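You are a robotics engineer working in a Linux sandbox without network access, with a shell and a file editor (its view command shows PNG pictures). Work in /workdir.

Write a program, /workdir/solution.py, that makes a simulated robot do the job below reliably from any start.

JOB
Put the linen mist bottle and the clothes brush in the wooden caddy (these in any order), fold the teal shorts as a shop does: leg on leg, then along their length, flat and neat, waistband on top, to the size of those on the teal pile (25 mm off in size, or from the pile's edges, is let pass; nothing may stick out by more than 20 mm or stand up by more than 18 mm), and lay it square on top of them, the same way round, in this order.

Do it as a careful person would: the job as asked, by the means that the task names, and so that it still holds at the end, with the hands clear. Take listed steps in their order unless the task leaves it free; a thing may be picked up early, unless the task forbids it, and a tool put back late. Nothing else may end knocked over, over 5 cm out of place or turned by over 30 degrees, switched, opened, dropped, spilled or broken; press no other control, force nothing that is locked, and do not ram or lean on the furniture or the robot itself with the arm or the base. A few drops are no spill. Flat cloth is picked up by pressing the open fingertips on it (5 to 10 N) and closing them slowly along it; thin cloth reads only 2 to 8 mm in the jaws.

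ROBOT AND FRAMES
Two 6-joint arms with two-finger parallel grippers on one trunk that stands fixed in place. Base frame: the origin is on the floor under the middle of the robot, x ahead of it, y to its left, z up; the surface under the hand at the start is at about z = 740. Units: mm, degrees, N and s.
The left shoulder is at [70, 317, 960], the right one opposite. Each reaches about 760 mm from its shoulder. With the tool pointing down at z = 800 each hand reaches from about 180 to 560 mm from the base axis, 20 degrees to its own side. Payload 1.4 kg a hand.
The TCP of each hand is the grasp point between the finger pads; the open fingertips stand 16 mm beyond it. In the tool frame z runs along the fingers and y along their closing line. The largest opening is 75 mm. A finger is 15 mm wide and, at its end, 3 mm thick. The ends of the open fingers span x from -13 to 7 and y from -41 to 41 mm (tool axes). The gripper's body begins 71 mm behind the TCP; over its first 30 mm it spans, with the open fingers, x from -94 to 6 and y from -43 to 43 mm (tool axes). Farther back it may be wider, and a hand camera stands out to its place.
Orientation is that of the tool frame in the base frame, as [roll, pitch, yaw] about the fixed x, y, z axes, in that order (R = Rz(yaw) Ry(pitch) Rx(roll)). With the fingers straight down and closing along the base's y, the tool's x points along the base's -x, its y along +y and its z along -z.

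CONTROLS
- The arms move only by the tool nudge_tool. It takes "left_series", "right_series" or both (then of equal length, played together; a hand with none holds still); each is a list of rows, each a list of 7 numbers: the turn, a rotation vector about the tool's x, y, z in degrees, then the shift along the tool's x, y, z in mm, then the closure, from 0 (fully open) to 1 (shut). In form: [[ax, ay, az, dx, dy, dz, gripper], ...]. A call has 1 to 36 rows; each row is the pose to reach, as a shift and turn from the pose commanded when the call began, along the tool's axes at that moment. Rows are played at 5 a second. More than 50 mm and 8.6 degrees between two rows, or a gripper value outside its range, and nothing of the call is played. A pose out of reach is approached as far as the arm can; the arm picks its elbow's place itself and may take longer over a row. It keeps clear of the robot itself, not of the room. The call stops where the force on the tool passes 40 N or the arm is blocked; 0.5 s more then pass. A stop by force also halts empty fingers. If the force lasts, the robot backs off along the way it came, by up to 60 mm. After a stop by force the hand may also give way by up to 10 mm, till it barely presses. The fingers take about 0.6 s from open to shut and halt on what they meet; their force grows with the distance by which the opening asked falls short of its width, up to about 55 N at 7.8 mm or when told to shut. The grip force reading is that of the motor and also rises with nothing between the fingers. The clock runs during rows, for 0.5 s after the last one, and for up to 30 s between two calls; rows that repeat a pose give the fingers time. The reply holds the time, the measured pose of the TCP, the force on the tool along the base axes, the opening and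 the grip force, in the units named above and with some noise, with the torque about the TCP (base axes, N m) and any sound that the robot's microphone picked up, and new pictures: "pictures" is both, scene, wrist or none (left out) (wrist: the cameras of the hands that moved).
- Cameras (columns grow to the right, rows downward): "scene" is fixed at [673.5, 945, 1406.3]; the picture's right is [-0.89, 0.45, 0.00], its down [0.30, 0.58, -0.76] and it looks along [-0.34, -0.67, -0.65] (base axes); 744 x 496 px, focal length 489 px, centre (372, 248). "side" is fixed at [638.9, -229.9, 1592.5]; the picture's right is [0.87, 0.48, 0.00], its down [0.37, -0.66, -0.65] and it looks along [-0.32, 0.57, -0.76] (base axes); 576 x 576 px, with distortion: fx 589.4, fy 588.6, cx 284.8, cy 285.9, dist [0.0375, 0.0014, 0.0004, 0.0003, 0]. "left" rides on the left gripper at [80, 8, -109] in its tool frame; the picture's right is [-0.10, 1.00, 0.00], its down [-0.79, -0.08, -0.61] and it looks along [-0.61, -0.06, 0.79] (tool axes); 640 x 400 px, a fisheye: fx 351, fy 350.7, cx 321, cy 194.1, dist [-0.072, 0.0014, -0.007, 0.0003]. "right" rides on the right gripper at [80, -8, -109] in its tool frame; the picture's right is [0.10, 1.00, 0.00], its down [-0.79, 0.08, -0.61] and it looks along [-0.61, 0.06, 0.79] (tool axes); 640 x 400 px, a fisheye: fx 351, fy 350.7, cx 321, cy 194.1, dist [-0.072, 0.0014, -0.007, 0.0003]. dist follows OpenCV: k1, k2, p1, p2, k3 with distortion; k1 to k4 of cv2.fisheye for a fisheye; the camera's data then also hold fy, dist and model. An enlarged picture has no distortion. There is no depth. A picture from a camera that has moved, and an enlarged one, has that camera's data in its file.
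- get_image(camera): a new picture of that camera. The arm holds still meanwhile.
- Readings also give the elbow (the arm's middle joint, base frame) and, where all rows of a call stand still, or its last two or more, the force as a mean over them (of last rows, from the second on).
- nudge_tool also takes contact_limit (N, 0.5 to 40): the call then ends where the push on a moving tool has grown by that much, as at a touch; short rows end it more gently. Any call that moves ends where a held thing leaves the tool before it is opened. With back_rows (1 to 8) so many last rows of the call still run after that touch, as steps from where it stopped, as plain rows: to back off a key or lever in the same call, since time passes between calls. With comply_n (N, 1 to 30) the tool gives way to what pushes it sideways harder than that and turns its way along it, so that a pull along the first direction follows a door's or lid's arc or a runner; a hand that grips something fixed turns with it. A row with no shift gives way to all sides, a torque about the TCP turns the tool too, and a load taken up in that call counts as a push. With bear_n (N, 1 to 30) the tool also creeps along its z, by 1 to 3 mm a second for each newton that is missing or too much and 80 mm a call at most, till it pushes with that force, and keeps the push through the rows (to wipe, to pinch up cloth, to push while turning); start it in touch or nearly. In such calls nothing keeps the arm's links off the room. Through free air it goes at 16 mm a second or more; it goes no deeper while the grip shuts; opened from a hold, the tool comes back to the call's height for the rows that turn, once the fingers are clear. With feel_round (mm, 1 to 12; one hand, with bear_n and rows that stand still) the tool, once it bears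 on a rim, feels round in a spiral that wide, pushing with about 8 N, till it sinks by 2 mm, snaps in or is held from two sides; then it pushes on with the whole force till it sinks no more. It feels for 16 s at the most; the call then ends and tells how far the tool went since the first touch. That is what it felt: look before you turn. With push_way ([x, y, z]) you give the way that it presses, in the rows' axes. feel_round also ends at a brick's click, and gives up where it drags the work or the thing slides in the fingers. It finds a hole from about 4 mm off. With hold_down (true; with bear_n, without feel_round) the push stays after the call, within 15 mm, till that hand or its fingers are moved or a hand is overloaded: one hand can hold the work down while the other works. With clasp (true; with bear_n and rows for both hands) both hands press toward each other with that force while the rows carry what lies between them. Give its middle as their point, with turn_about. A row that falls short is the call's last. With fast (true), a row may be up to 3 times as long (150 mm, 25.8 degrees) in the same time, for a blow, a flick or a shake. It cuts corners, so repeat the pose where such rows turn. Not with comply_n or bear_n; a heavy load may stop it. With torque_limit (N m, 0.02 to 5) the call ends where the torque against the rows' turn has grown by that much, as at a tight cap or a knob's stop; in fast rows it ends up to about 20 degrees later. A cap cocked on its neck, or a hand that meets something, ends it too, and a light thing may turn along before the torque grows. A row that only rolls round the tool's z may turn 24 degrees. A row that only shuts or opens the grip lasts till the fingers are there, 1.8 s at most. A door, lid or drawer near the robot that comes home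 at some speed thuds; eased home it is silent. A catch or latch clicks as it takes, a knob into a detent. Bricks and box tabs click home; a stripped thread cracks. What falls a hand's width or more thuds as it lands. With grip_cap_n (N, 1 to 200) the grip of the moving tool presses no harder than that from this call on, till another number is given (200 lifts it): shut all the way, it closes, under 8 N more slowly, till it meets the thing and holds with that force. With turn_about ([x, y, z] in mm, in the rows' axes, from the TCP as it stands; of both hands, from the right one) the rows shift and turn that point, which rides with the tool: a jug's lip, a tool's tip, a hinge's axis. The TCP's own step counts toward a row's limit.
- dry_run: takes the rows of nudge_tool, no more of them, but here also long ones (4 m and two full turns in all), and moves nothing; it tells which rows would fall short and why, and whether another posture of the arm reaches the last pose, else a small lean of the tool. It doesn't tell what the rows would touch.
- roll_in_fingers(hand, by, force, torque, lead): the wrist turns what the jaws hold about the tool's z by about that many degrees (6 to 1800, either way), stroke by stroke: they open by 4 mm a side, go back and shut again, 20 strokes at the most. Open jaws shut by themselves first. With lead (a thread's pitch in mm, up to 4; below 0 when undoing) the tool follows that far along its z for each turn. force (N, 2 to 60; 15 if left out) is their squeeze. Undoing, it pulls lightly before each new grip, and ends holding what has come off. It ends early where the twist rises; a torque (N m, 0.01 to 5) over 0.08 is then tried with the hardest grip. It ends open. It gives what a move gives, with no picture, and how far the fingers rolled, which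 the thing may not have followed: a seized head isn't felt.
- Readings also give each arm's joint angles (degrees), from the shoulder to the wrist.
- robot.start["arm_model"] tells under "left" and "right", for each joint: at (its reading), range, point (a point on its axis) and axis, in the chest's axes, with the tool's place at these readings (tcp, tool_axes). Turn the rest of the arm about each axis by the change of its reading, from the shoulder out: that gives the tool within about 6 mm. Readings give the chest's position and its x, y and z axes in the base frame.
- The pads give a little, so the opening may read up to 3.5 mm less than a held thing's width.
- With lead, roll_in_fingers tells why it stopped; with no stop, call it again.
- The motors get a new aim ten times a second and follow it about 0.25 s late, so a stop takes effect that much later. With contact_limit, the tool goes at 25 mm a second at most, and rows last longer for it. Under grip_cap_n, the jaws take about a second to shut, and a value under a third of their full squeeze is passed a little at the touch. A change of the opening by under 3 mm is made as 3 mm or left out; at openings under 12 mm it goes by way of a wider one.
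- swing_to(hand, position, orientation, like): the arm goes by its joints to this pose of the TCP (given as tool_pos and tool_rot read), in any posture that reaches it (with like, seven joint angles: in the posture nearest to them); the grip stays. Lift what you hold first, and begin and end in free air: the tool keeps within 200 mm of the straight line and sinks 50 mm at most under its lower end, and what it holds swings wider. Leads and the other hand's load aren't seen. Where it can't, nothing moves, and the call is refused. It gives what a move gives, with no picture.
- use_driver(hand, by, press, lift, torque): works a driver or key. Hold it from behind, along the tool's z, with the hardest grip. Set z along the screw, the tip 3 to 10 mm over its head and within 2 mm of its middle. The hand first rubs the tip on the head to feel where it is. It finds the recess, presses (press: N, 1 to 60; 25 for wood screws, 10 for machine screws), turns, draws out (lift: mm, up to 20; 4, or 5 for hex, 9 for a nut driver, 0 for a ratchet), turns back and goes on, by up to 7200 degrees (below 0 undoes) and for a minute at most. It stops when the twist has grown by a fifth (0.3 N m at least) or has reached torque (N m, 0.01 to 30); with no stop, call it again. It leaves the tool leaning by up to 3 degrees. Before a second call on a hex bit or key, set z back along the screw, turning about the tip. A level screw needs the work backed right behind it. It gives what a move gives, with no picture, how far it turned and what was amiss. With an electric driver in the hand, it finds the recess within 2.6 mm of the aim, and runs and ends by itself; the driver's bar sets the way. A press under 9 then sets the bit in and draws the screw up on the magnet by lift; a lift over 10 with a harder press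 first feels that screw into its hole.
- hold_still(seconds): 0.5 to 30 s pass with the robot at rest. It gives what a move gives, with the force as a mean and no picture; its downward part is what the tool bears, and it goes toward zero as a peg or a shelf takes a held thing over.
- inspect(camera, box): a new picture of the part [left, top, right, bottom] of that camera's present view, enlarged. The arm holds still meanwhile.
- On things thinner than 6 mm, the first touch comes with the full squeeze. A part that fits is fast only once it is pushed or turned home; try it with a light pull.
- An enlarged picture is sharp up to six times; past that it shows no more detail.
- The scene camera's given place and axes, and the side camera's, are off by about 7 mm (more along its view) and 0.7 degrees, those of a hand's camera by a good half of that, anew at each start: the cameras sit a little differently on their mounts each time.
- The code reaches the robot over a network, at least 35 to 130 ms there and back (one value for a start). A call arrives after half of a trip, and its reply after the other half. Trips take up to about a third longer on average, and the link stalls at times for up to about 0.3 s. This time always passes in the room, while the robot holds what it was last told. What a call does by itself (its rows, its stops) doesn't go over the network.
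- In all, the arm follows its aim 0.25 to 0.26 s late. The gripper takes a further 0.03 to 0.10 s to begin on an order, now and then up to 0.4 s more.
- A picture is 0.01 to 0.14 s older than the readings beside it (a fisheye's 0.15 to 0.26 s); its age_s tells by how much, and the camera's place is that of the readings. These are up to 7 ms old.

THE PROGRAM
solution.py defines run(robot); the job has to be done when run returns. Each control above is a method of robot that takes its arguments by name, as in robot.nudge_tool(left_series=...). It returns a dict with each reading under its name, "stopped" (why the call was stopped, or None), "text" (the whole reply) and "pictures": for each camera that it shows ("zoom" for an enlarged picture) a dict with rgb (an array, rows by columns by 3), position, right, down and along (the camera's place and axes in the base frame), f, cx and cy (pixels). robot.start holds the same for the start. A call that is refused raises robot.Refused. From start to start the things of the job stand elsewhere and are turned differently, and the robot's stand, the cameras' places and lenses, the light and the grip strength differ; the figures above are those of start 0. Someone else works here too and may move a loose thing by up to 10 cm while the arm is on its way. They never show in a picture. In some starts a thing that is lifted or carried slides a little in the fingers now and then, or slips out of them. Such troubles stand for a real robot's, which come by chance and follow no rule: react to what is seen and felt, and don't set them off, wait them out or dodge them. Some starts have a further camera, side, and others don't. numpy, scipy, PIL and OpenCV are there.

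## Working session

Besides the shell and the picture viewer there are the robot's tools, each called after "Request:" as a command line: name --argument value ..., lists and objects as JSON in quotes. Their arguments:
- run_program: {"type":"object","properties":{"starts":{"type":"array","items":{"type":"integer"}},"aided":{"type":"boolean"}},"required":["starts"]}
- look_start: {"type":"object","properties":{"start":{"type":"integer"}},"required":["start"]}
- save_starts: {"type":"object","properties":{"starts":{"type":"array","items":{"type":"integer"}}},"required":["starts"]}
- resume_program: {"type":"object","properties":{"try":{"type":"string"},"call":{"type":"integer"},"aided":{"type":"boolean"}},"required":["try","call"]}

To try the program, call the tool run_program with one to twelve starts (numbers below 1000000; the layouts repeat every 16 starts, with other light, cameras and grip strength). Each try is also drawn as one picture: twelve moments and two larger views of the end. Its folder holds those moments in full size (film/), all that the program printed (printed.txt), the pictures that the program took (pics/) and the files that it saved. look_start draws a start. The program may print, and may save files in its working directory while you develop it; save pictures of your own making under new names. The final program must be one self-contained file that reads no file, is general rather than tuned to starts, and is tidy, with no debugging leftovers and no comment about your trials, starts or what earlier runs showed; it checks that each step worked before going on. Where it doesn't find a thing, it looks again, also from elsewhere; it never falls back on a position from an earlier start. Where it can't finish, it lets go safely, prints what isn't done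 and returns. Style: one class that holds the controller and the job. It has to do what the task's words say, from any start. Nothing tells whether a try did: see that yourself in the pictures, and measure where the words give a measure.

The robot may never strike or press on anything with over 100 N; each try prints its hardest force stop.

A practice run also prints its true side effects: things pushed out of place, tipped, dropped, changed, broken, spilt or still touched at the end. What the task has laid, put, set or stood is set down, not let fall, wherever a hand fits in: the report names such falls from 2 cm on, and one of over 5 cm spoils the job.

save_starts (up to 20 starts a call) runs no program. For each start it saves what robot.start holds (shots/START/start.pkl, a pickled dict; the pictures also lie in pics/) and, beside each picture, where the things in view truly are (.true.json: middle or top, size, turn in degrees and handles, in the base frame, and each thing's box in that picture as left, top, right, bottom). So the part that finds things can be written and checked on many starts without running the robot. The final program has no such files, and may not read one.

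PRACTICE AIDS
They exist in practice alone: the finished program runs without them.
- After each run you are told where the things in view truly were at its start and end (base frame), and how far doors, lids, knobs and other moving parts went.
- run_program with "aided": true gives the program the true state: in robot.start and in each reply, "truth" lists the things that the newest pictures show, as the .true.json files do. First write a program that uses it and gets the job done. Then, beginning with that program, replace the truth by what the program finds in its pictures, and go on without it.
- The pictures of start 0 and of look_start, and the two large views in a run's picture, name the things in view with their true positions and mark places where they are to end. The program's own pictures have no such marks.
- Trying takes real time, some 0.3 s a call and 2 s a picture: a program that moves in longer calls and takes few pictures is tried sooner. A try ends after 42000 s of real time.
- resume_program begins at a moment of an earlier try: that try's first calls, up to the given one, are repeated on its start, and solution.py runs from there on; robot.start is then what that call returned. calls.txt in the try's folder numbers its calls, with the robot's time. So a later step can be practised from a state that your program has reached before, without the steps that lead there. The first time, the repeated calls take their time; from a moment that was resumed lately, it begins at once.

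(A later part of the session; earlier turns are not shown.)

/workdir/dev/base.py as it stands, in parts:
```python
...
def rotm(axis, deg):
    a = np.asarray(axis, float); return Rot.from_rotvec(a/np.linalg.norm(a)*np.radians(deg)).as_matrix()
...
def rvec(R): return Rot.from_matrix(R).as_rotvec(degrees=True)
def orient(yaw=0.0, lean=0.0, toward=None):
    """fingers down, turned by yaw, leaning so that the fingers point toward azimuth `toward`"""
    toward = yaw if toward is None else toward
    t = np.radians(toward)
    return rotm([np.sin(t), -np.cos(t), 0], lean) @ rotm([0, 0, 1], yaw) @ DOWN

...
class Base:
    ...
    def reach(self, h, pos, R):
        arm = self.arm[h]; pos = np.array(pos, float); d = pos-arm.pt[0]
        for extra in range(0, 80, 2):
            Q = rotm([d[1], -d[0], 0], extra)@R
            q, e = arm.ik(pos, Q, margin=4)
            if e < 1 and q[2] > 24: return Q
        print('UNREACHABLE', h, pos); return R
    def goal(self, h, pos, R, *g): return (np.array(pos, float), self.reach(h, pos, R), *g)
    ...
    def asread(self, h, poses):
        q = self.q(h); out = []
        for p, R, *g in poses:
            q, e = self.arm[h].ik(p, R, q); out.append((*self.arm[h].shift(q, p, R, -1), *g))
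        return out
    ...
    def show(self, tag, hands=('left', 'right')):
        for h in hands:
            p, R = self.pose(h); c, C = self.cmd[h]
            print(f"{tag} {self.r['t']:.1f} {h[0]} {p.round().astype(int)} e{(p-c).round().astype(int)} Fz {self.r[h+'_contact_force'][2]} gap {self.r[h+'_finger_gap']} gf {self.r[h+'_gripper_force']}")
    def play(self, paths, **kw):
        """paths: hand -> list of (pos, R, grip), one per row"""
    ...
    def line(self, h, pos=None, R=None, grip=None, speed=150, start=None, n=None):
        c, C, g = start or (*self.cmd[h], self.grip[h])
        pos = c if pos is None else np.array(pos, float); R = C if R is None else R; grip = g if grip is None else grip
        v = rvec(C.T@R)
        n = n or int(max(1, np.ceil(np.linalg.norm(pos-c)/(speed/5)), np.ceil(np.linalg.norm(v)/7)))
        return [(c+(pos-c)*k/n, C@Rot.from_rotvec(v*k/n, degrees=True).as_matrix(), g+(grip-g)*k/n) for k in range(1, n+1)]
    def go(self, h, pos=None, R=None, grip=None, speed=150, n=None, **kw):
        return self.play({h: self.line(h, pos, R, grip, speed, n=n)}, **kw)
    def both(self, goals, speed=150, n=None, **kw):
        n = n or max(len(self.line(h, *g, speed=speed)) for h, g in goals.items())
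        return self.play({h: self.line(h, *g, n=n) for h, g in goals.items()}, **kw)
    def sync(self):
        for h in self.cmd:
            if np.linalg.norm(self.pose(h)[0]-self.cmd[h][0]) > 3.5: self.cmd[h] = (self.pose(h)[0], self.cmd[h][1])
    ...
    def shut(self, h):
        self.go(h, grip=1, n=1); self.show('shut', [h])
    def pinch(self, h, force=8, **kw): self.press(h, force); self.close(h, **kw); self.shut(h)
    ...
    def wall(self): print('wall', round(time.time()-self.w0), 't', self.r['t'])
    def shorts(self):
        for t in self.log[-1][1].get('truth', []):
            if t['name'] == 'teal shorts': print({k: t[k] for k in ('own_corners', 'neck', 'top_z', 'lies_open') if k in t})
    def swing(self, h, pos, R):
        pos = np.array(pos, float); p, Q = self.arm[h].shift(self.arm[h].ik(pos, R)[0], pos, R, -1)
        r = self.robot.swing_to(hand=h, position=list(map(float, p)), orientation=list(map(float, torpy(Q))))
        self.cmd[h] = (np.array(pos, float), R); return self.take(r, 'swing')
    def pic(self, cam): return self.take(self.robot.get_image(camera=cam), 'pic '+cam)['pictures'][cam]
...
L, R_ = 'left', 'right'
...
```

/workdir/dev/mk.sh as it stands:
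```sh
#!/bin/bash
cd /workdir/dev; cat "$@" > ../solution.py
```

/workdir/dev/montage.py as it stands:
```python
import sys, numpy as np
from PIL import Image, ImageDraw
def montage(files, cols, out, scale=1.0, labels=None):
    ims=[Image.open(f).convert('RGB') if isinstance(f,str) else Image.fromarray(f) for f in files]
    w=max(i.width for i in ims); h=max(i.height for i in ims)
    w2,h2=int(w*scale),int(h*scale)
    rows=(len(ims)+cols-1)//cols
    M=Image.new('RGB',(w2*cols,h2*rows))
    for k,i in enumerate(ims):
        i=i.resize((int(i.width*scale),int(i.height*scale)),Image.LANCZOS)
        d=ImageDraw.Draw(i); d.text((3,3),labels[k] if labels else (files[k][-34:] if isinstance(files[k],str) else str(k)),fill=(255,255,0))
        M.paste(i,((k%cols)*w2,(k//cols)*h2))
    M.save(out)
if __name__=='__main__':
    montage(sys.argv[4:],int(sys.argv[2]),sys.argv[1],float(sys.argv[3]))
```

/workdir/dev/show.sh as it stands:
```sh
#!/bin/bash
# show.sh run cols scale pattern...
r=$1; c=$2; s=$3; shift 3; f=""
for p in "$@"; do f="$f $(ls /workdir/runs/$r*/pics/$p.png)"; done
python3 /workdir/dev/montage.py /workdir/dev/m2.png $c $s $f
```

View /workdir/dev/m2.png

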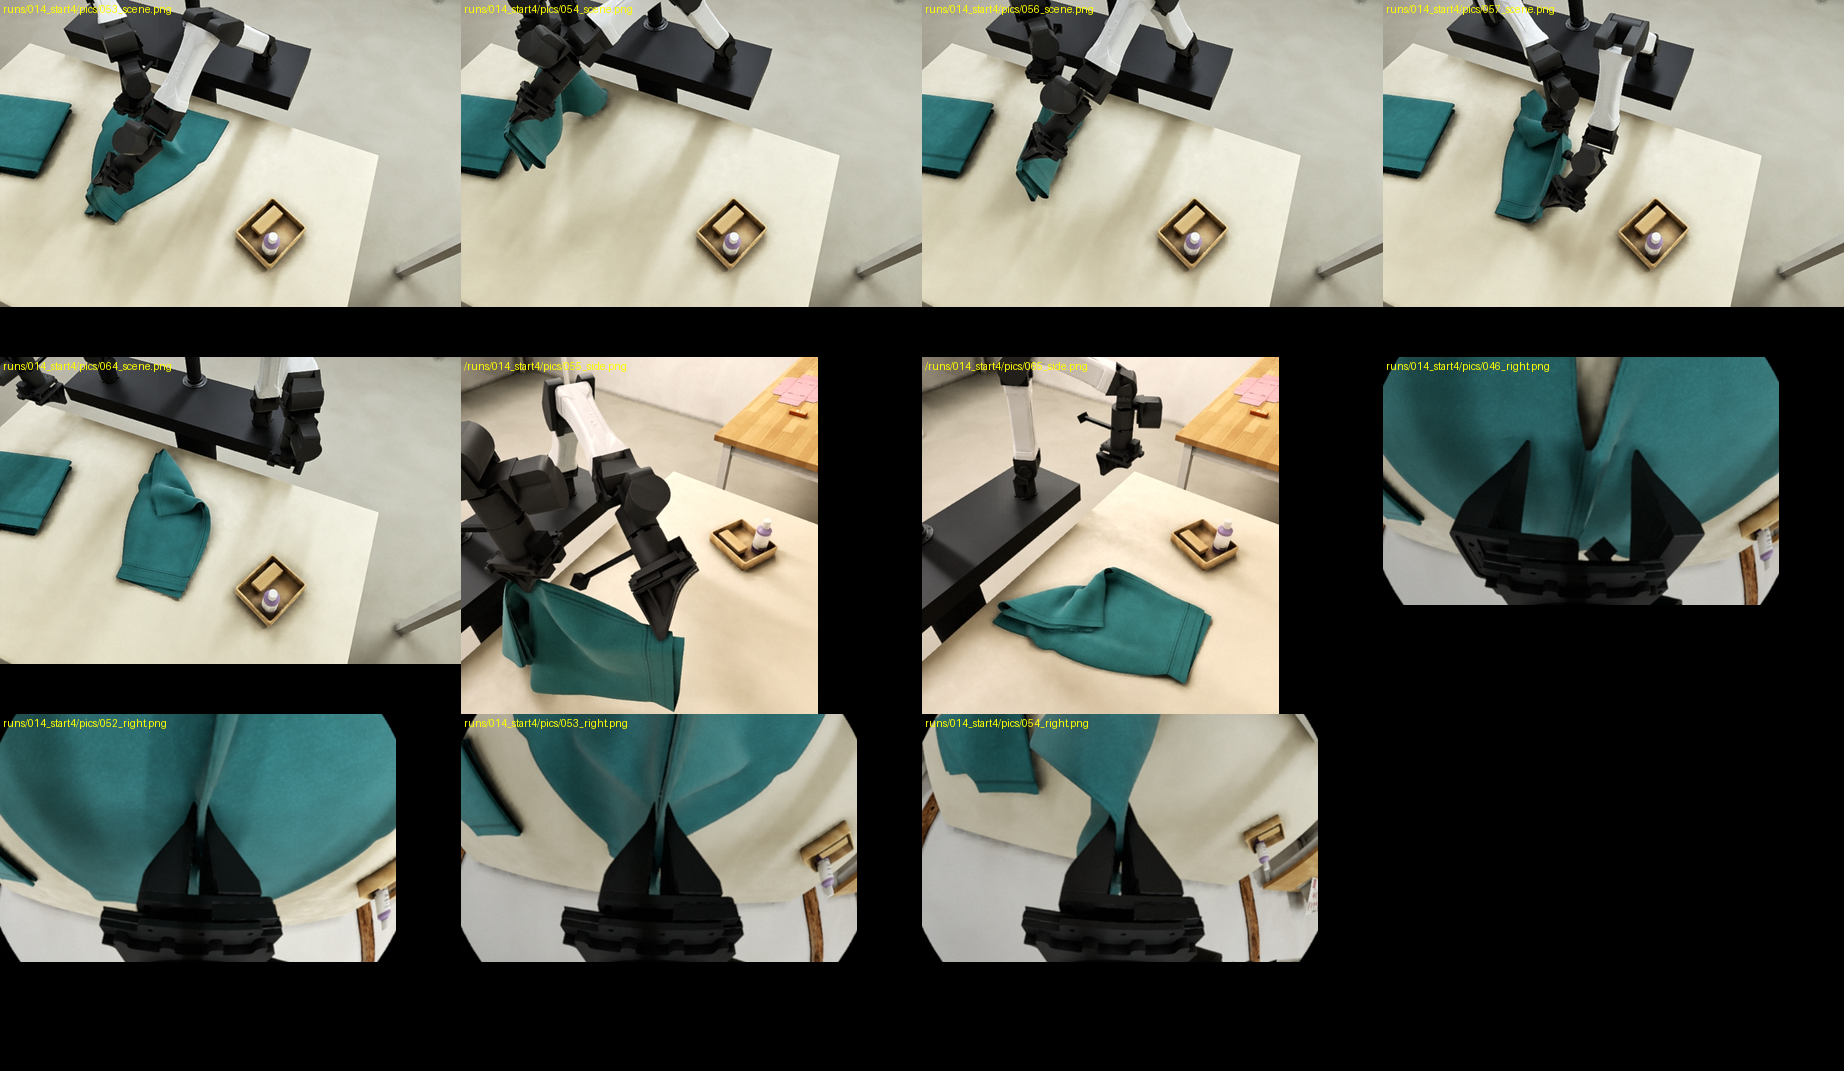

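```bash
cd /workdir/dev; cat ../runs/014_start4/calls.txt | tr '\n' ';' | cut -c1-900
```

```text
1 1.4 s swing_to;2 2.6 s swing_to;3 3.8 s nudge_tool;4 5.2 s nudge_tool;5 8.1 s nudge_tool;6 9.3 s nudge_tool;7 11.5 s nudge_tool;8 12.7 s nudge_tool;9 14.0 s nudge_tool;10 15.6 s nudge_tool;11 16.8 s nudge_tool;12 19.0 s nudge_tool;13 20.2 s nudge_tool;14 21.6 s nudge_tool;15 24.4 s nudge_tool;16 25.4 s nudge_tool;17 27.4 s nudge_tool;18 28.6 s nudge_tool;19 29.8 s nudge_tool;20 31.1 s nudge_tool;21 32.3 s nudge_tool;22 33.5 s nudge_tool;23 35.5 s nudge_tool;24 35.6 s get_image;25 36.9 s swing_to;26 38.2 s swing_to;27 39.0 s nudge_tool;28 40.6 s nudge_tool;29 49.0 s nudge_tool;30 49.8 s nudge_tool;31 50.8 s nudge_tool;32 52.5 s nudge_tool;33 53.7 s nudge_tool;34 55.3 s nudge_tool;35 56.5 s nudge_tool;36 58.9 s nudge_tool;37 62.3 s nudge_tool;38 63.7 s nudge_tool;39 63.8 s get_image;40 65.4 s nudge_tool;41 67.7 s nudge_tool;42 67.8 s get_image;43 69.5 s nudge_tool;44 71.5 s nudge_tool;45
```

```bash
cd /workdir/dev; cat > f2.py <<'E'
def run(robot):
    j = Base(robot); j.show('start')
    RR = orient(0, 16)
    j.both({L: j.goal(L, [668, 100, 815], j.cmd[L][1]), R_: ([432, 100, 830], RR)}, pictures='both'); j.sync(); j.pic('side')
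    j.go(R_, [432, 100, 815], RR, grip=0.75, n=2, pictures='wrist'); j.sync()
    j.go(R_, [340, 100, 790], orient(0, 8), speed=100, pictures='wrist')
    j.go(R_, [262, 100, 768], orient(0, 0), speed=100, pictures='wrist'); j.show('slid'); j.pic('side')
    j.shut(R_); j.pic(R_); j.wall()
E
./mk.sh base.py f2.py
```

```text
(no output)
```

Request:
resume_program --try "014_start4" --call 38 --aided true

```text
start 4: the program ran to its end; ended at 76 s after 8 calls; force stops 0; side effects: shorts teal is still touched; picture: runs/015_start4/film.png
truly, at the start (base frame, mm): linen mist bottle middle [400.0, 465.0, 799.0], turned -82.0 degrees; wooden caddy top [556.0, 512.0, 746.0], turned -114.0 degrees; clothes brush middle [377.0, 578.0, 754.0], turned 20.0 degrees; teal shorts middle [458.0, 100.0, 743.0], its own corners (two of the hem, then the upper outer ends) [[220.0, 417.0, 746.0], [220.0, -217.0, 746.0], [700.0, -98.0, 747.0], [699.0, 295.0, 751.0]], the middle of its top edge [700.0, 100.0, 742.0], 100% lying open; wooden caddy middle [556.0, 512.0, 757.0], turned -114.0 degrees
truly, at the end (base frame, mm): linen mist bottle middle [602.0, 523.0, 805.0], turned -84.0 degrees; wooden caddy top [556.0, 512.0, 746.0], turned -114.0 degrees; clothes brush middle [533.0, 494.0, 760.0], turned -25.0 degrees; teal shorts middle [475.0, 88.0, 750.0], its own corners (two of the hem, then the upper outer ends) [[251.0, 361.0, 743.0], [233.0, -162.0, 743.0], [710.0, -68.0, 745.0], [721.0, 208.0, 751.0]], the middle of its top edge [705.0, 94.0, 814.0], 83% lying open; wooden caddy middle [556.0, 512.0, 757.0], turned -114.0 degrees
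start 63.7 l [672  99 794] e[0 0 0] Fz 2.2 gap 6.1 gf 7.2
start 63.7 r [432 105 764] e[0 0 0] Fz 10.2 gap 4.2 gf 58.5
SHORT right row 3 (row 3: the arm can't take that pose from this posture; short by 22.0 mm and 0.0 degrees)
SHORT right row 1 (row 1: the arm can't take that pose from this posture; short by 6.0 mm and 0.0 degrees)
slid 69.7 l [667  99 815] e[0 0 0] Fz -2.9 gap 6.1 gf 7.4
slid 69.7 r [266 100 771] e[4 0 3] Fz -0.6 gap 19.4 gf 0.3
shut 75.4 r [264 101 771] e[2 1 3] Fz 0.3 gap 2.3 gf 29.0
wall 130 t 75.4
```

```bash
cd /workdir/dev; ./show.sh 015 4 0.62 '*_right' '*_side' '*_scene'
```

```text
(no output)
```

View /workdir/dev/m2.png

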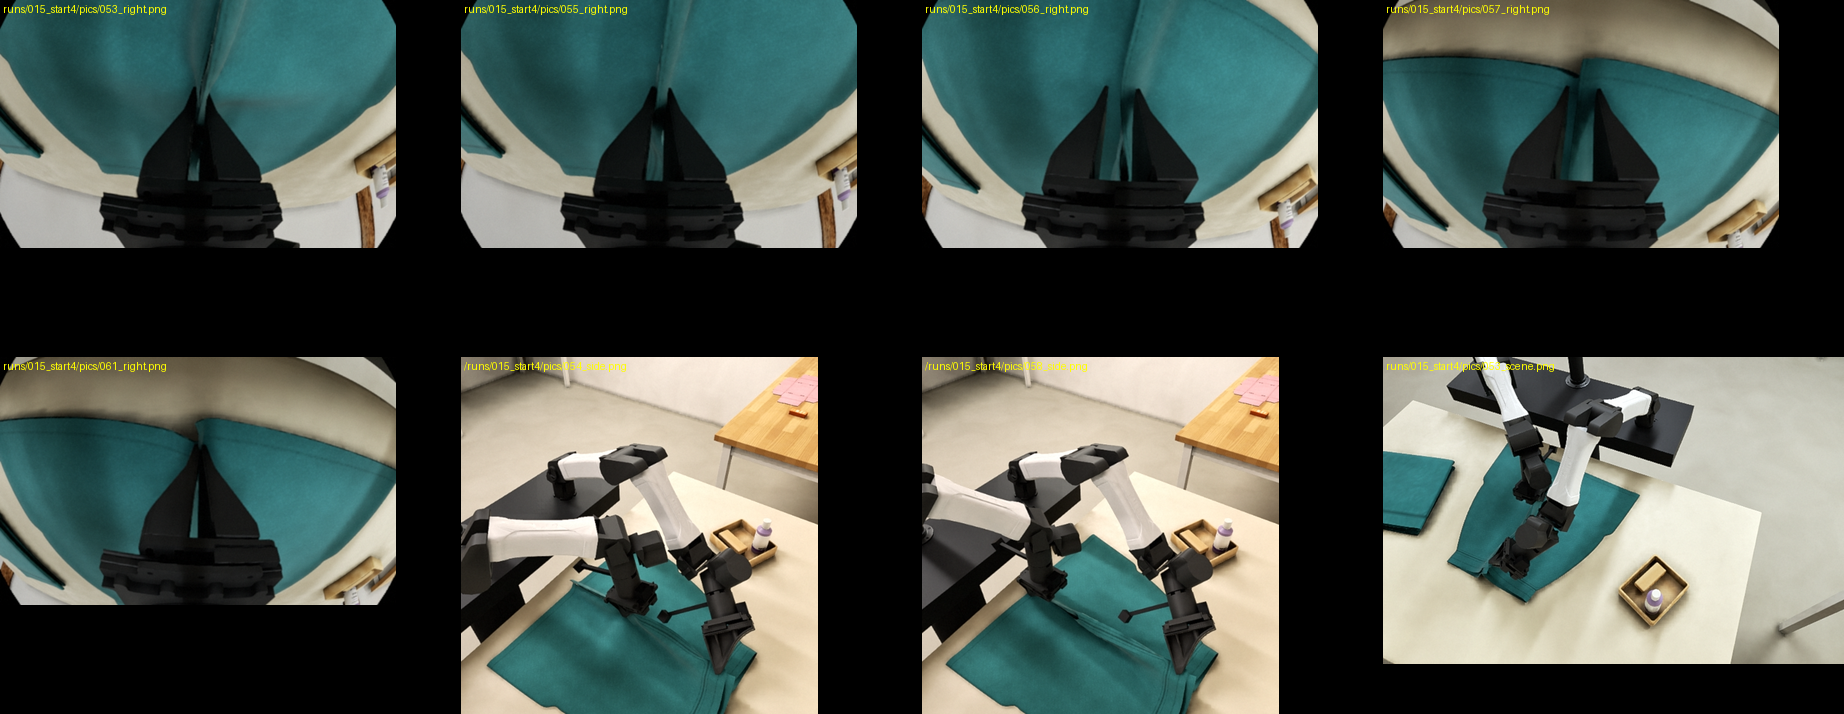

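```bash
cd /workdir/dev; cat > f3.py <<'E'
def run(robot):
    j = Base(robot); j.show('start')
    x0 = 432
    for x, z in ((365, 850), (295, 850)):
        j.both({L: j.goal(L, [668, 100, 840], j.cmd[L][1]), R_: j.goal(R_, [x0, 100, z], orient(0, 5))}, pictures='wrist'); j.sync()
        c, C = j.cmd[R_]
        RR = j.reach(R_, [x, 100, 790], orient(0, 5))
        path = [(c, C, 0.65)]+j.line(R_, [x, 100, 785], RR, 0.65, n=3, start=(c, C, 0.65))
        j.play({R_: path+[path[-1][:2]+(1.0,)]}, pictures='wrist'); j.show('zip', [R_]); x0 = x
    j.go(R_, [x0, 100, 850], pictures='both'); j.pic('side'); j.wall()
E
./mk.sh base.py f3.py
```

```text
(no output)
```

Request:
resume_program --try "014_start4" --call 38 --aided true

```text
start 4: the program ran to its end; ended at 73 s after 6 calls; force stops 0; side effects: shorts teal is still touched; picture: runs/016_start4/film.png
truly, at the start (base frame, mm): linen mist bottle middle [400.0, 465.0, 799.0], turned -82.0 degrees; wooden caddy top [556.0, 512.0, 746.0], turned -114.0 degrees; clothes brush middle [377.0, 578.0, 754.0], turned 20.0 degrees; teal shorts middle [458.0, 100.0, 743.0], its own corners (two of the hem, then the upper outer ends) [[220.0, 417.0, 746.0], [220.0, -217.0, 746.0], [700.0, -98.0, 747.0], [699.0, 295.0, 751.0]], the middle of its top edge [700.0, 100.0, 742.0], 100% lying open; wooden caddy middle [556.0, 512.0, 757.0], turned -114.0 degrees
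truly, at the end (base frame, mm): linen mist bottle middle [602.0, 523.0, 805.0], turned -84.0 degrees; clothes brush middle [533.0, 494.0, 760.0], turned -25.0 degrees; teal shorts middle [484.0, 87.0, 753.0], its own corners (two of the hem, then the upper outer ends) [[262.0, 348.0, 743.0], [236.0, -141.0, 743.0], [722.0, -53.0, 744.0], [730.0, 189.0, 750.0]], the middle of its top edge [705.0, 94.0, 839.0], 77% lying open; wooden caddy middle [556.0, 512.0, 757.0], turned -114.0 degrees
start 63.7 l [672  99 794] e[0 0 0] Fz 2.2 gap 6.1 gf 7.2
start 63.7 r [432 105 764] e[0 0 0] Fz 10.2 gap 4.2 gf 58.5
zip 67.9 r [364 100 790] e[-1  0  5] Fz 0.6 gap 0.0 gf 44.2
zip 71.4 r [294  99 789] e[-1 -1  4] Fz 0.2 gap 0.0 gf 44.3
wall 64 t 72.6
```

```bash
cd /workdir/dev; ./show.sh 016 4 0.62 '*_right' '*_side' '*_scene'
```

```text
(no output)
```

View /workdir/dev/m2.png

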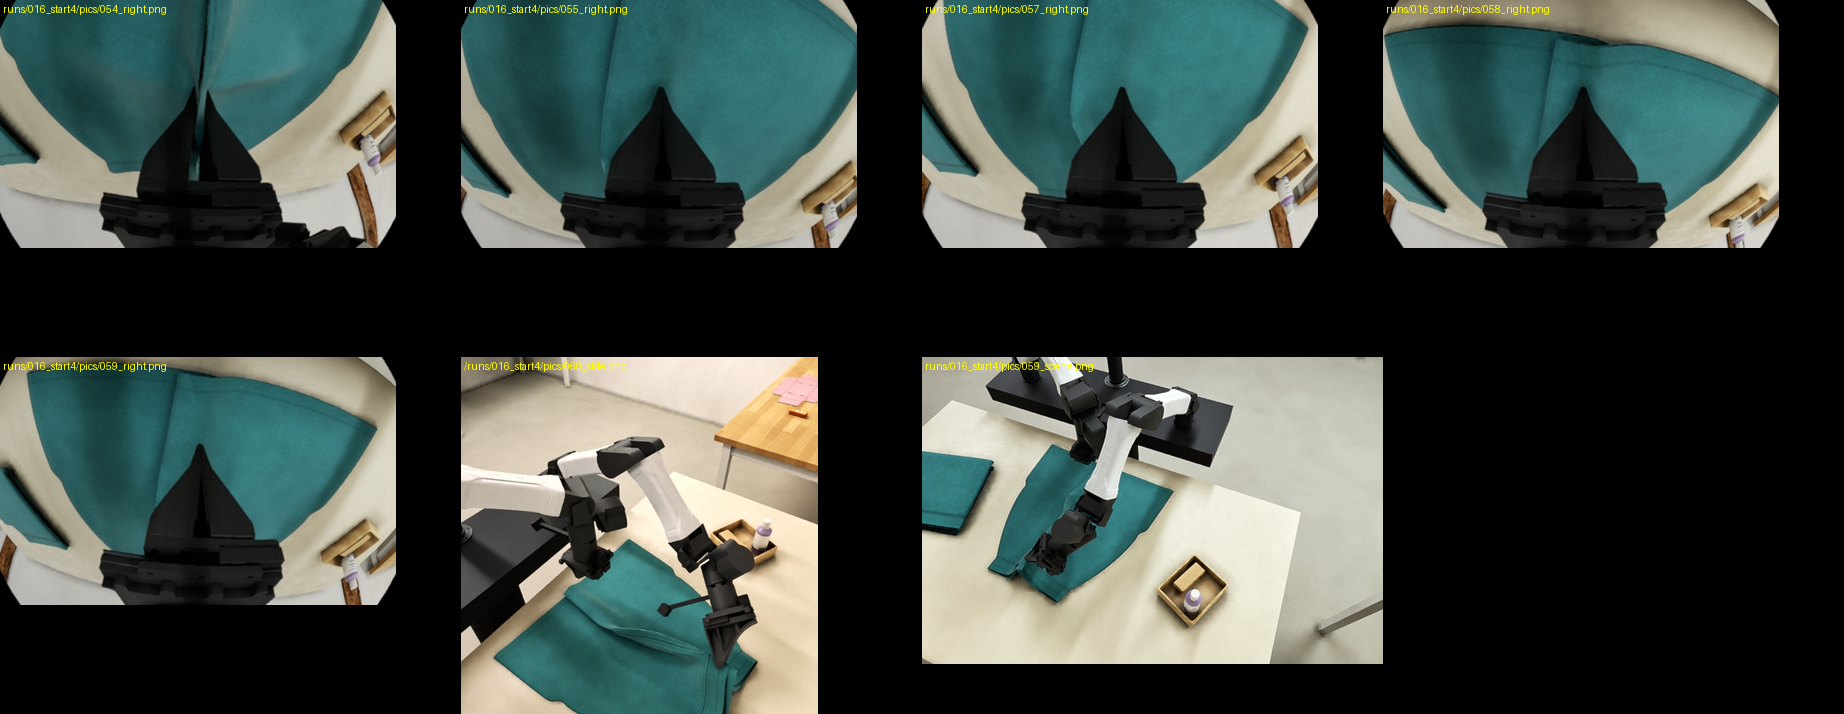

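```bash
cd /workdir/dev
cat > f4.py <<'E'
def run(robot):
    j = Base(robot); j.fixed = {'scene': j.pic('scene'), 'side': j.pic('side')}
    j.swing(L, [428, 100, 830], orient(0))
    j.swing(R_, [280, -100, 900], orient(0))
    j.go(L, [428, 100, 772]); j.pinch(L); j.wall()
    j.go(L, [440, 100, 850], pictures='both'); j.sync(); j.pic('side')
    j.go(L, [450, 100, 900], rotm([1,0,0], -35)@orient(0), pictures='both'); j.sync(); j.pic('side')
    RR = rotm([1,0,0], 25)@orient(0)
    j.go(R_, [300, 80, 900], RR, pictures='wrist'); j.show('over'); j.pic('side'); j.wall()
E
./mk.sh base.py f4.py
```

```text
(no output)
```

Request:
resume_program --try "004_start4" --call 23 --aided true

```text
start 4: the program ran to its end; ended at 52 s after 14 calls; force stops 0; side effects: shorts teal is still touched; picture: runs/017_start4/film.png
truly, at the start (base frame, mm): linen mist bottle middle [400.0, 465.0, 799.0], turned -82.0 degrees; wooden caddy top [556.0, 512.0, 746.0], turned -114.0 degrees; clothes brush middle [377.0, 578.0, 754.0], turned 20.0 degrees; teal shorts middle [458.0, 100.0, 743.0], its own corners (two of the hem, then the upper outer ends) [[220.0, 417.0, 746.0], [220.0, -217.0, 746.0], [700.0, -98.0, 747.0], [699.0, 295.0, 751.0]], the middle of its top edge [700.0, 100.0, 742.0], 100% lying open; wooden caddy middle [556.0, 512.0, 757.0], turned -114.0 degrees
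truly, at the end (base frame, mm): linen mist bottle middle [602.0, 523.0, 805.0], turned -84.0 degrees; wooden caddy top [556.0, 512.0, 746.0], turned -114.0 degrees; clothes brush middle [533.0, 494.0, 760.0], turned -25.0 degrees; teal shorts middle [459.0, 97.0, 777.0], its own corners (two of the hem, then the upper outer ends) [[203.0, 254.0, 749.0], [215.0, -54.0, 744.0], [658.0, -78.0, 742.0], [651.0, 271.0, 752.0]], the middle of its top edge [653.0, 102.0, 742.0], 64% lying open; wooden caddy middle [556.0, 512.0, 757.0], turned -114.0 degrees
bear 41.5 l [427  99 759] e[-1 -1  3] Fz 10.8 gap 74.5 gf 0.1
STOP stopped in row 11 (left hand): the held thing left the tool; the comma
close 45.0 l [426  98 761] e[0 0 0] Fz 2.0 gap 12.9 gf 0.0
shut 46.4 l [426  98 761] e[0 1 0] Fz 3.4 gap 3.8 gf 58.2
wall 64 t 46.4
over 51.6 l [452 105 899] e[0 0 0] Fz -2.7 gap 3.8 gf 57.9
over 51.6 r [300  76 900] e[ 0 -4  0] Fz -0.3 gap 74.9 gf 0.0
wall 116 t 51.6
```

```bash
cd /workdir/dev; ./show.sh 017 4 0.62 '03*_side' '03*_scene' '*_left' '*_right'; tail -n +24 ../runs/017*/calls.txt | tr '\n' ';'
```

```text
24 35.6 s get_image;25 35.8 s get_image;26 37.0 s swing_to;27 38.2 s swing_to;28 39.2 s nudge_tool;29 41.5 s nudge_tool;30 45.0 s nudge_tool;31 46.4 s nudge_tool;32 47.8 s nudge_tool;33 47.9 s get_image;34 49.5 s nudge_tool;35 49.6 s get_image;36 51.6 s nudge_tool;37 51.7 s get_image;
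```

View /workdir/dev/m2.png

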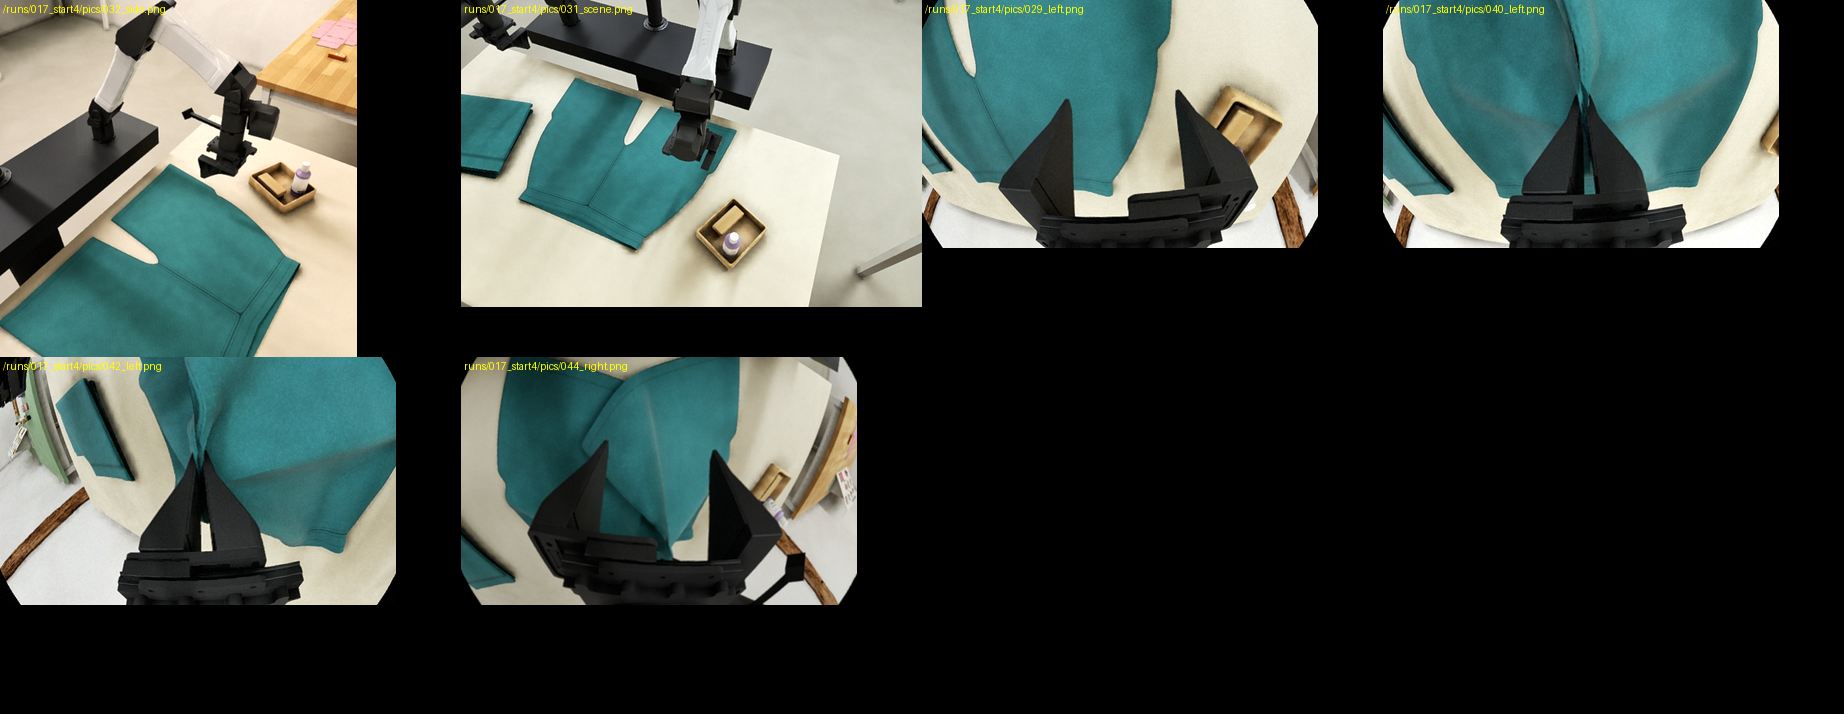

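```bash
cd /workdir/dev; ./show.sh 017 3 0.8 '04*_side' '04*_scene'
```

```text
(no output)
```

View /workdir/dev/m2.png

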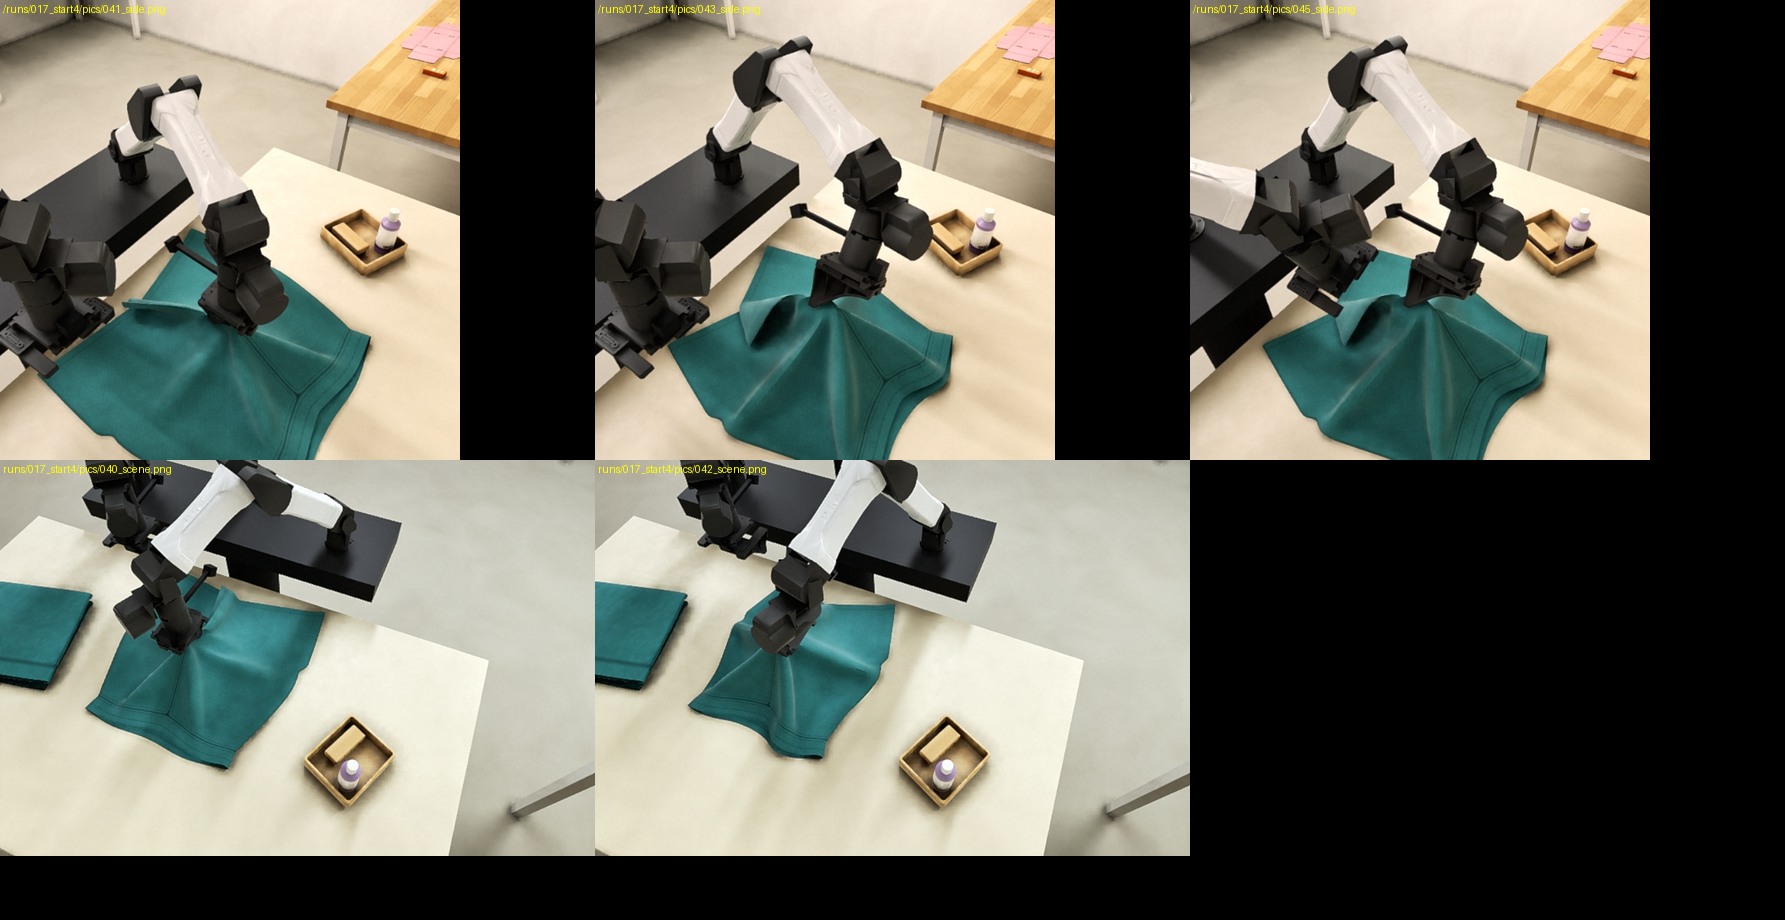

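```bash
cd /workdir/dev
python3 - <<'E'
s=open('base.py').read()
s=s.replace('''    def sync(self):''','''    def dry(self, goals):
        args = {}
        for h, g in goals.items():
            (c, C), (p, R) = self.asread(h, [self.cmd[h], (np.array(g[0], float), g[1])])
            args[h+'_series'] = [[*map(float, rvec(C.T@R)), *map(float, C.T@(p-c)), self.grip[h]]]
        return self.robot.dry_run(**args)['text']
    def sync(self):''')
open('base.py','w').write(s)
E
cat > f5.py <<'E'
def run(robot):
    j = Base(robot)
    j.go(L, [450, 100, 815], orient(0, 0), pictures='both'); j.sync(); j.pic('side')
    j.go(R_, [290, 0, 850], rotm([1,0,0], 30)@orient(0), pictures='wrist')
    ok = None
    for x in (310, 295, 280):
        for roll in (10, 20, 30, 40):
            RR = rotm([1,0,0], roll)@orient(0)
            t = j.dry({R_: ([x, 100, 785], RR)}); print(x, roll, t[-130:].replace('\n', ' '))
    RR = rotm([1,0,0], 25)@orient(0)
    j.go(R_, [290, 85, 850], RR, pictures='wrist')
    j.go(R_, [290, 100, 790], RR, pictures='wrist'); j.pic('side'); j.show('over')
    j.shut(R_); j.pic(R_); j.wall()
E
./mk.sh base.py f5.py
```

```text
(no output)
```

Request:
resume_program --try "017_start4" --call 31 --aided true

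```text
start 4: the program ran to its end; ended at 54 s after 20 calls; force stops 0; side effects: shorts teal is still touched; picture: runs/018_start4/film.png
truly, at the start (base frame, mm): linen mist bottle middle [400.0, 465.0, 799.0], turned -82.0 degrees; wooden caddy top [556.0, 512.0, 746.0], turned -114.0 degrees; clothes brush middle [377.0, 578.0, 754.0], turned 20.0 degrees; teal shorts middle [458.0, 100.0, 743.0], its own corners (two of the hem, then the upper outer ends) [[220.0, 417.0, 746.0], [220.0, -217.0, 746.0], [700.0, -98.0, 747.0], [699.0, 295.0, 751.0]], the middle of its top edge [700.0, 100.0, 742.0], 100% lying open; wooden caddy middle [556.0, 512.0, 757.0], turned -114.0 degrees
truly, at the end (base frame, mm): linen mist bottle middle [602.0, 523.0, 805.0], turned -84.0 degrees; wooden caddy top [556.0, 512.0, 746.0], turned -114.0 degrees; clothes brush middle [533.0, 494.0, 760.0], turned -25.0 degrees; teal shorts middle [461.0, 104.0, 749.0], its own corners (two of the hem, then the upper outer ends) [[210.0, 347.0, 749.0], [215.0, -140.0, 744.0], [678.0, -95.0, 745.0], [682.0, 289.0, 751.0]], the middle of its top edge [701.0, 100.0, 742.0], 87% lying open; wooden caddy middle [556.0, 512.0, 757.0], turned -114.0 degrees
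310 10 ; no clear posture reaches the last pose from here; it does with the tool turned by [30.0, 2.0, -1.0] degrees about the base axes)
310 20 s; no clear posture reaches the last pose from here; it does with the tool turned by [15.0, 1.0, 0.0] degrees about the base axes)
310 30 every row is in reach
310 40 every row is in reach
295 10  no clear posture reaches the last pose from here; it does with the tool turned by [1.0, -15.0, -3.0] degrees about the base axes)
295 20 s; no clear posture reaches the last pose from here; it does with the tool turned by [15.0, 1.0, 0.0] degrees about the base axes)
295 30 every row is in reach
295 40 every row is in reach
280 10 no clear posture reaches the last pose from here; it does with the tool turned by [11.0, -10.0, -2.0] degrees about the base axes)
280 20 s; no clear posture reaches the last pose from here; it does with the tool turned by [15.0, 1.0, 0.0] degrees about the base axes)
280 30 ; no clear posture reaches the last pose from here; it does with the tool turned by [10.0, 10.0, 6.0] degrees about the base axes)
280 40 every row is in reach
SHORT right row 3 (row 3: the arm would meet the other arm; short by 9.0 mm and 0.0 degrees)
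over 52.5 l [447 101 813] e[0 3 1] Fz -1.5 gap 3.8 gf 58.4
over 52.5 r [291  97 800] e[0 0 0] Fz 1.9 gap 74.9 gf 0.0
shut 53.9 r [290  97 798] e[-1  0 -1] Fz 2.0 gap 1.9 gf 57.7
wall 88 t 53.9
```

```bash
cd /workdir/dev; ./show.sh 018 4 0.7 '*_side' '*_scene' '*_left' '*_right'; tail -n +31 ../runs/018*/calls.txt | grep -v dry | tr '\n' ';'
```

```text
31 46.4 s nudge_tool;32 47.4 s nudge_tool;33 47.5 s get_image;34 49.1 s nudge_tool;47 51.3 s nudge_tool;48 52.5 s nudge_tool;49 52.7 s get_image;50 53.9 s nudge_tool;51 54.0 s get_image;
```

View /workdir/dev/m2.png

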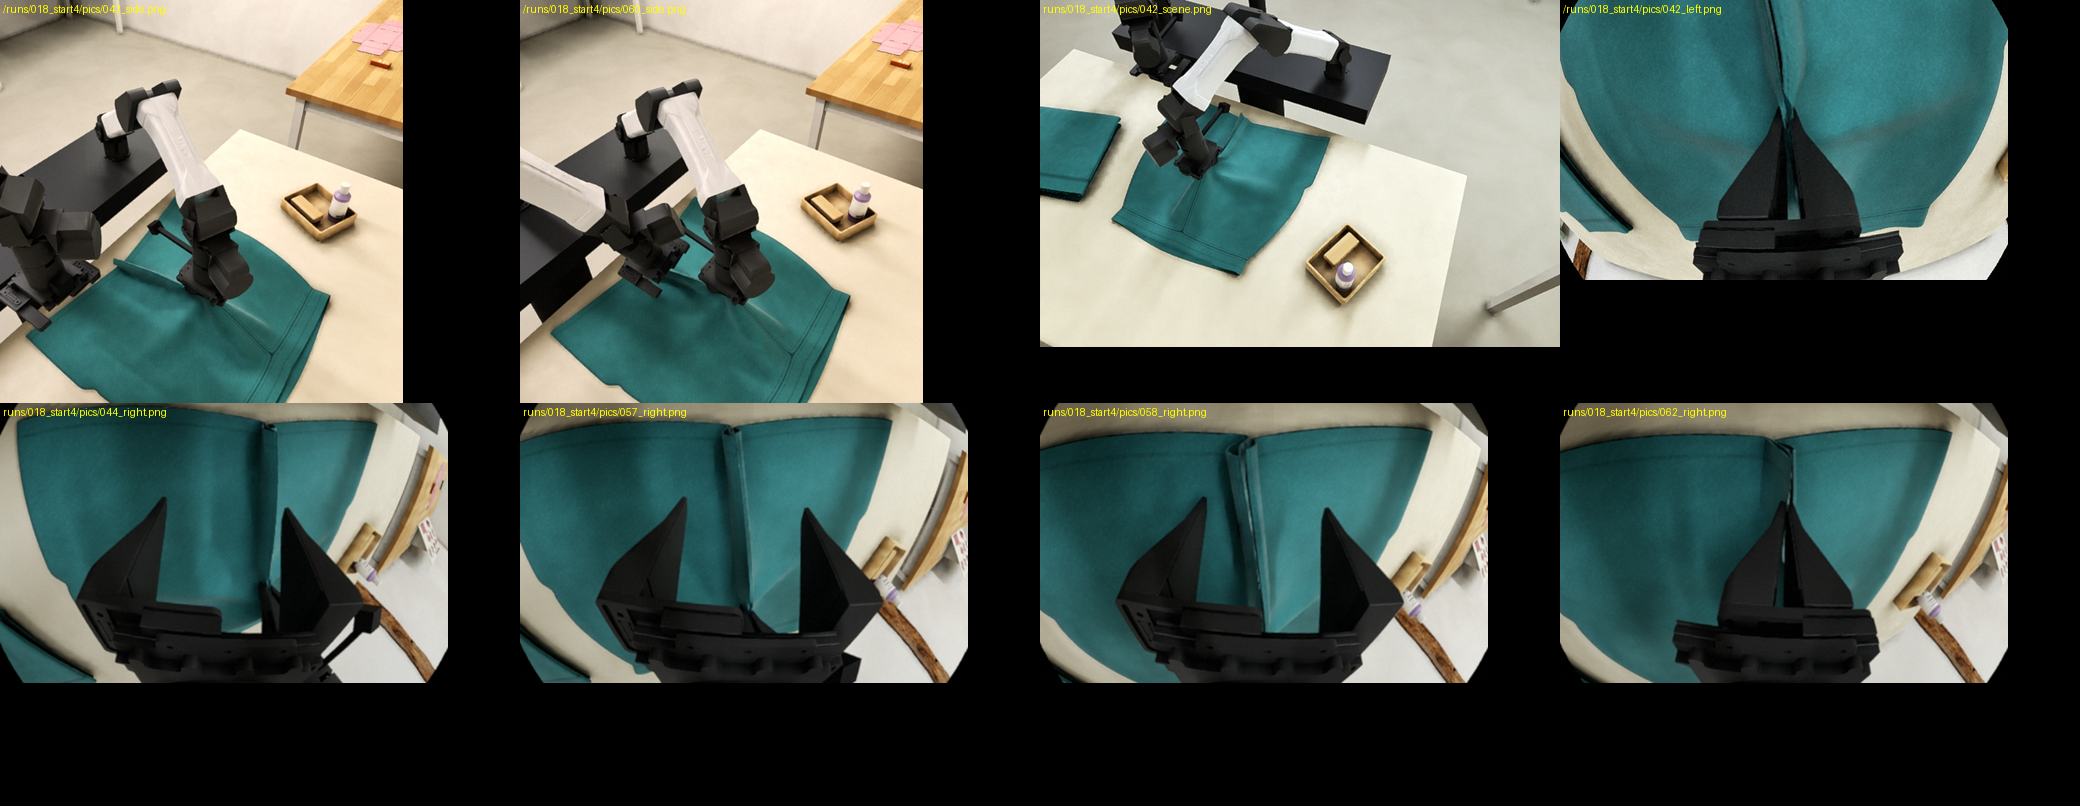

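```bash
cd /workdir/dev
cat > f6.py <<'E'
def run(robot):
    j = Base(robot)
    RR = rotm([1,0,0], 30)@orient(0)
    j.both({L: ([460, 100, 828], rotm([1,0,0], -8)@orient(0, -6)), R_: ([295, 30, 860], RR)}, pictures='wrist'); j.sync()
    j.go(R_, [295, 75, 840], RR, 0.15)
    j.go(R_, [295, 99, 780], RR, pictures='wrist'); j.pic('side'); j.show('over')
    j.shut(R_); j.pic(R_)
    j.go(L, [455, 100, 785], orient(0, -6)); j.go(L, grip=0.6, n=2); j.go(L, [480, 120, 900], orient(0), grip=0.25, pictures='both')
    j.go(L, [620, 100, 850], orient(0, 42), pictures='wrist'); j.pic('side'); j.shorts(); j.wall()
E
./mk.sh base.py f6.py
```

```text
(no output)
```

Request:
resume_program --try "017_start4" --call 31 --aided true

```text
start 4: the program ran to its end; ended at 57 s after 11 calls; force stops 0; side effects: shorts teal is still touched; picture: runs/019_start4/film.png
truly, at the start (base frame, mm): linen mist bottle middle [400.0, 465.0, 799.0], turned -82.0 degrees; wooden caddy top [556.0, 512.0, 746.0], turned -114.0 degrees; clothes brush middle [377.0, 578.0, 754.0], turned 20.0 degrees; teal shorts middle [458.0, 100.0, 743.0], its own corners (two of the hem, then the upper outer ends) [[220.0, 417.0, 746.0], [220.0, -217.0, 746.0], [700.0, -98.0, 747.0], [699.0, 295.0, 751.0]], the middle of its top edge [700.0, 100.0, 742.0], 100% lying open; wooden caddy middle [556.0, 512.0, 757.0], turned -114.0 degrees
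truly, at the end (base frame, mm): linen mist bottle middle [602.0, 523.0, 805.0], turned -84.0 degrees; wooden caddy top [556.0, 512.0, 746.0], turned -114.0 degrees; clothes brush middle [533.0, 494.0, 760.0], turned -25.0 degrees; teal shorts middle [464.0, 102.0, 746.0], its own corners (two of the hem, then the upper outer ends) [[203.0, 326.0, 744.0], [201.0, -115.0, 742.0], [684.0, -98.0, 745.0], [684.0, 293.0, 751.0]], the middle of its top edge [706.0, 100.0, 742.0], 86% lying open; wooden caddy middle [556.0, 512.0, 757.0], turned -114.0 degrees
over 50.3 l [459 101 826] e[-1  1 -2] Fz 0.7 gap 3.8 gf 58.0
over 50.3 r [294  99 781] e[-1  0  1] Fz 2.0 gap 63.5 gf 0.0
shut 51.6 r [295 100 781] e[0 1 1] Fz 0.5 gap 3.4 gf 57.9
SHORT left  row 1 (row 1: the arm would meet the other arm; short by 4.0 mm and 1.0 degrees)
{'own_corners': [[203.0, 326.0, 744.0], [201.0, -115.0, 742.0], [684.0, -98.0, 745.0], [684.0, 293.0, 751.0]], 'neck': [706.0, 100.0, 742.0], 'top_z': 799.0, 'lies_open': 0.86}
wall 101 t 57.2
```

```bash
cd /workdir/dev; ./show.sh 019 5 0.6 '*_side' '*_scene' '*_left' '*_right'; tail -n +31 ../runs/019*/calls.txt | grep -v dry | tr '\n' ';'
```

```text
31 46.4 s nudge_tool;32 48.1 s nudge_tool;33 49.1 s nudge_tool;34 50.3 s nudge_tool;35 50.4 s get_image;36 51.6 s nudge_tool;37 51.7 s get_image;38 52.5 s nudge_tool;39 53.7 s nudge_tool;40 55.1 s nudge_tool;41 57.2 s nudge_tool;42 57.3 s get_image;
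```

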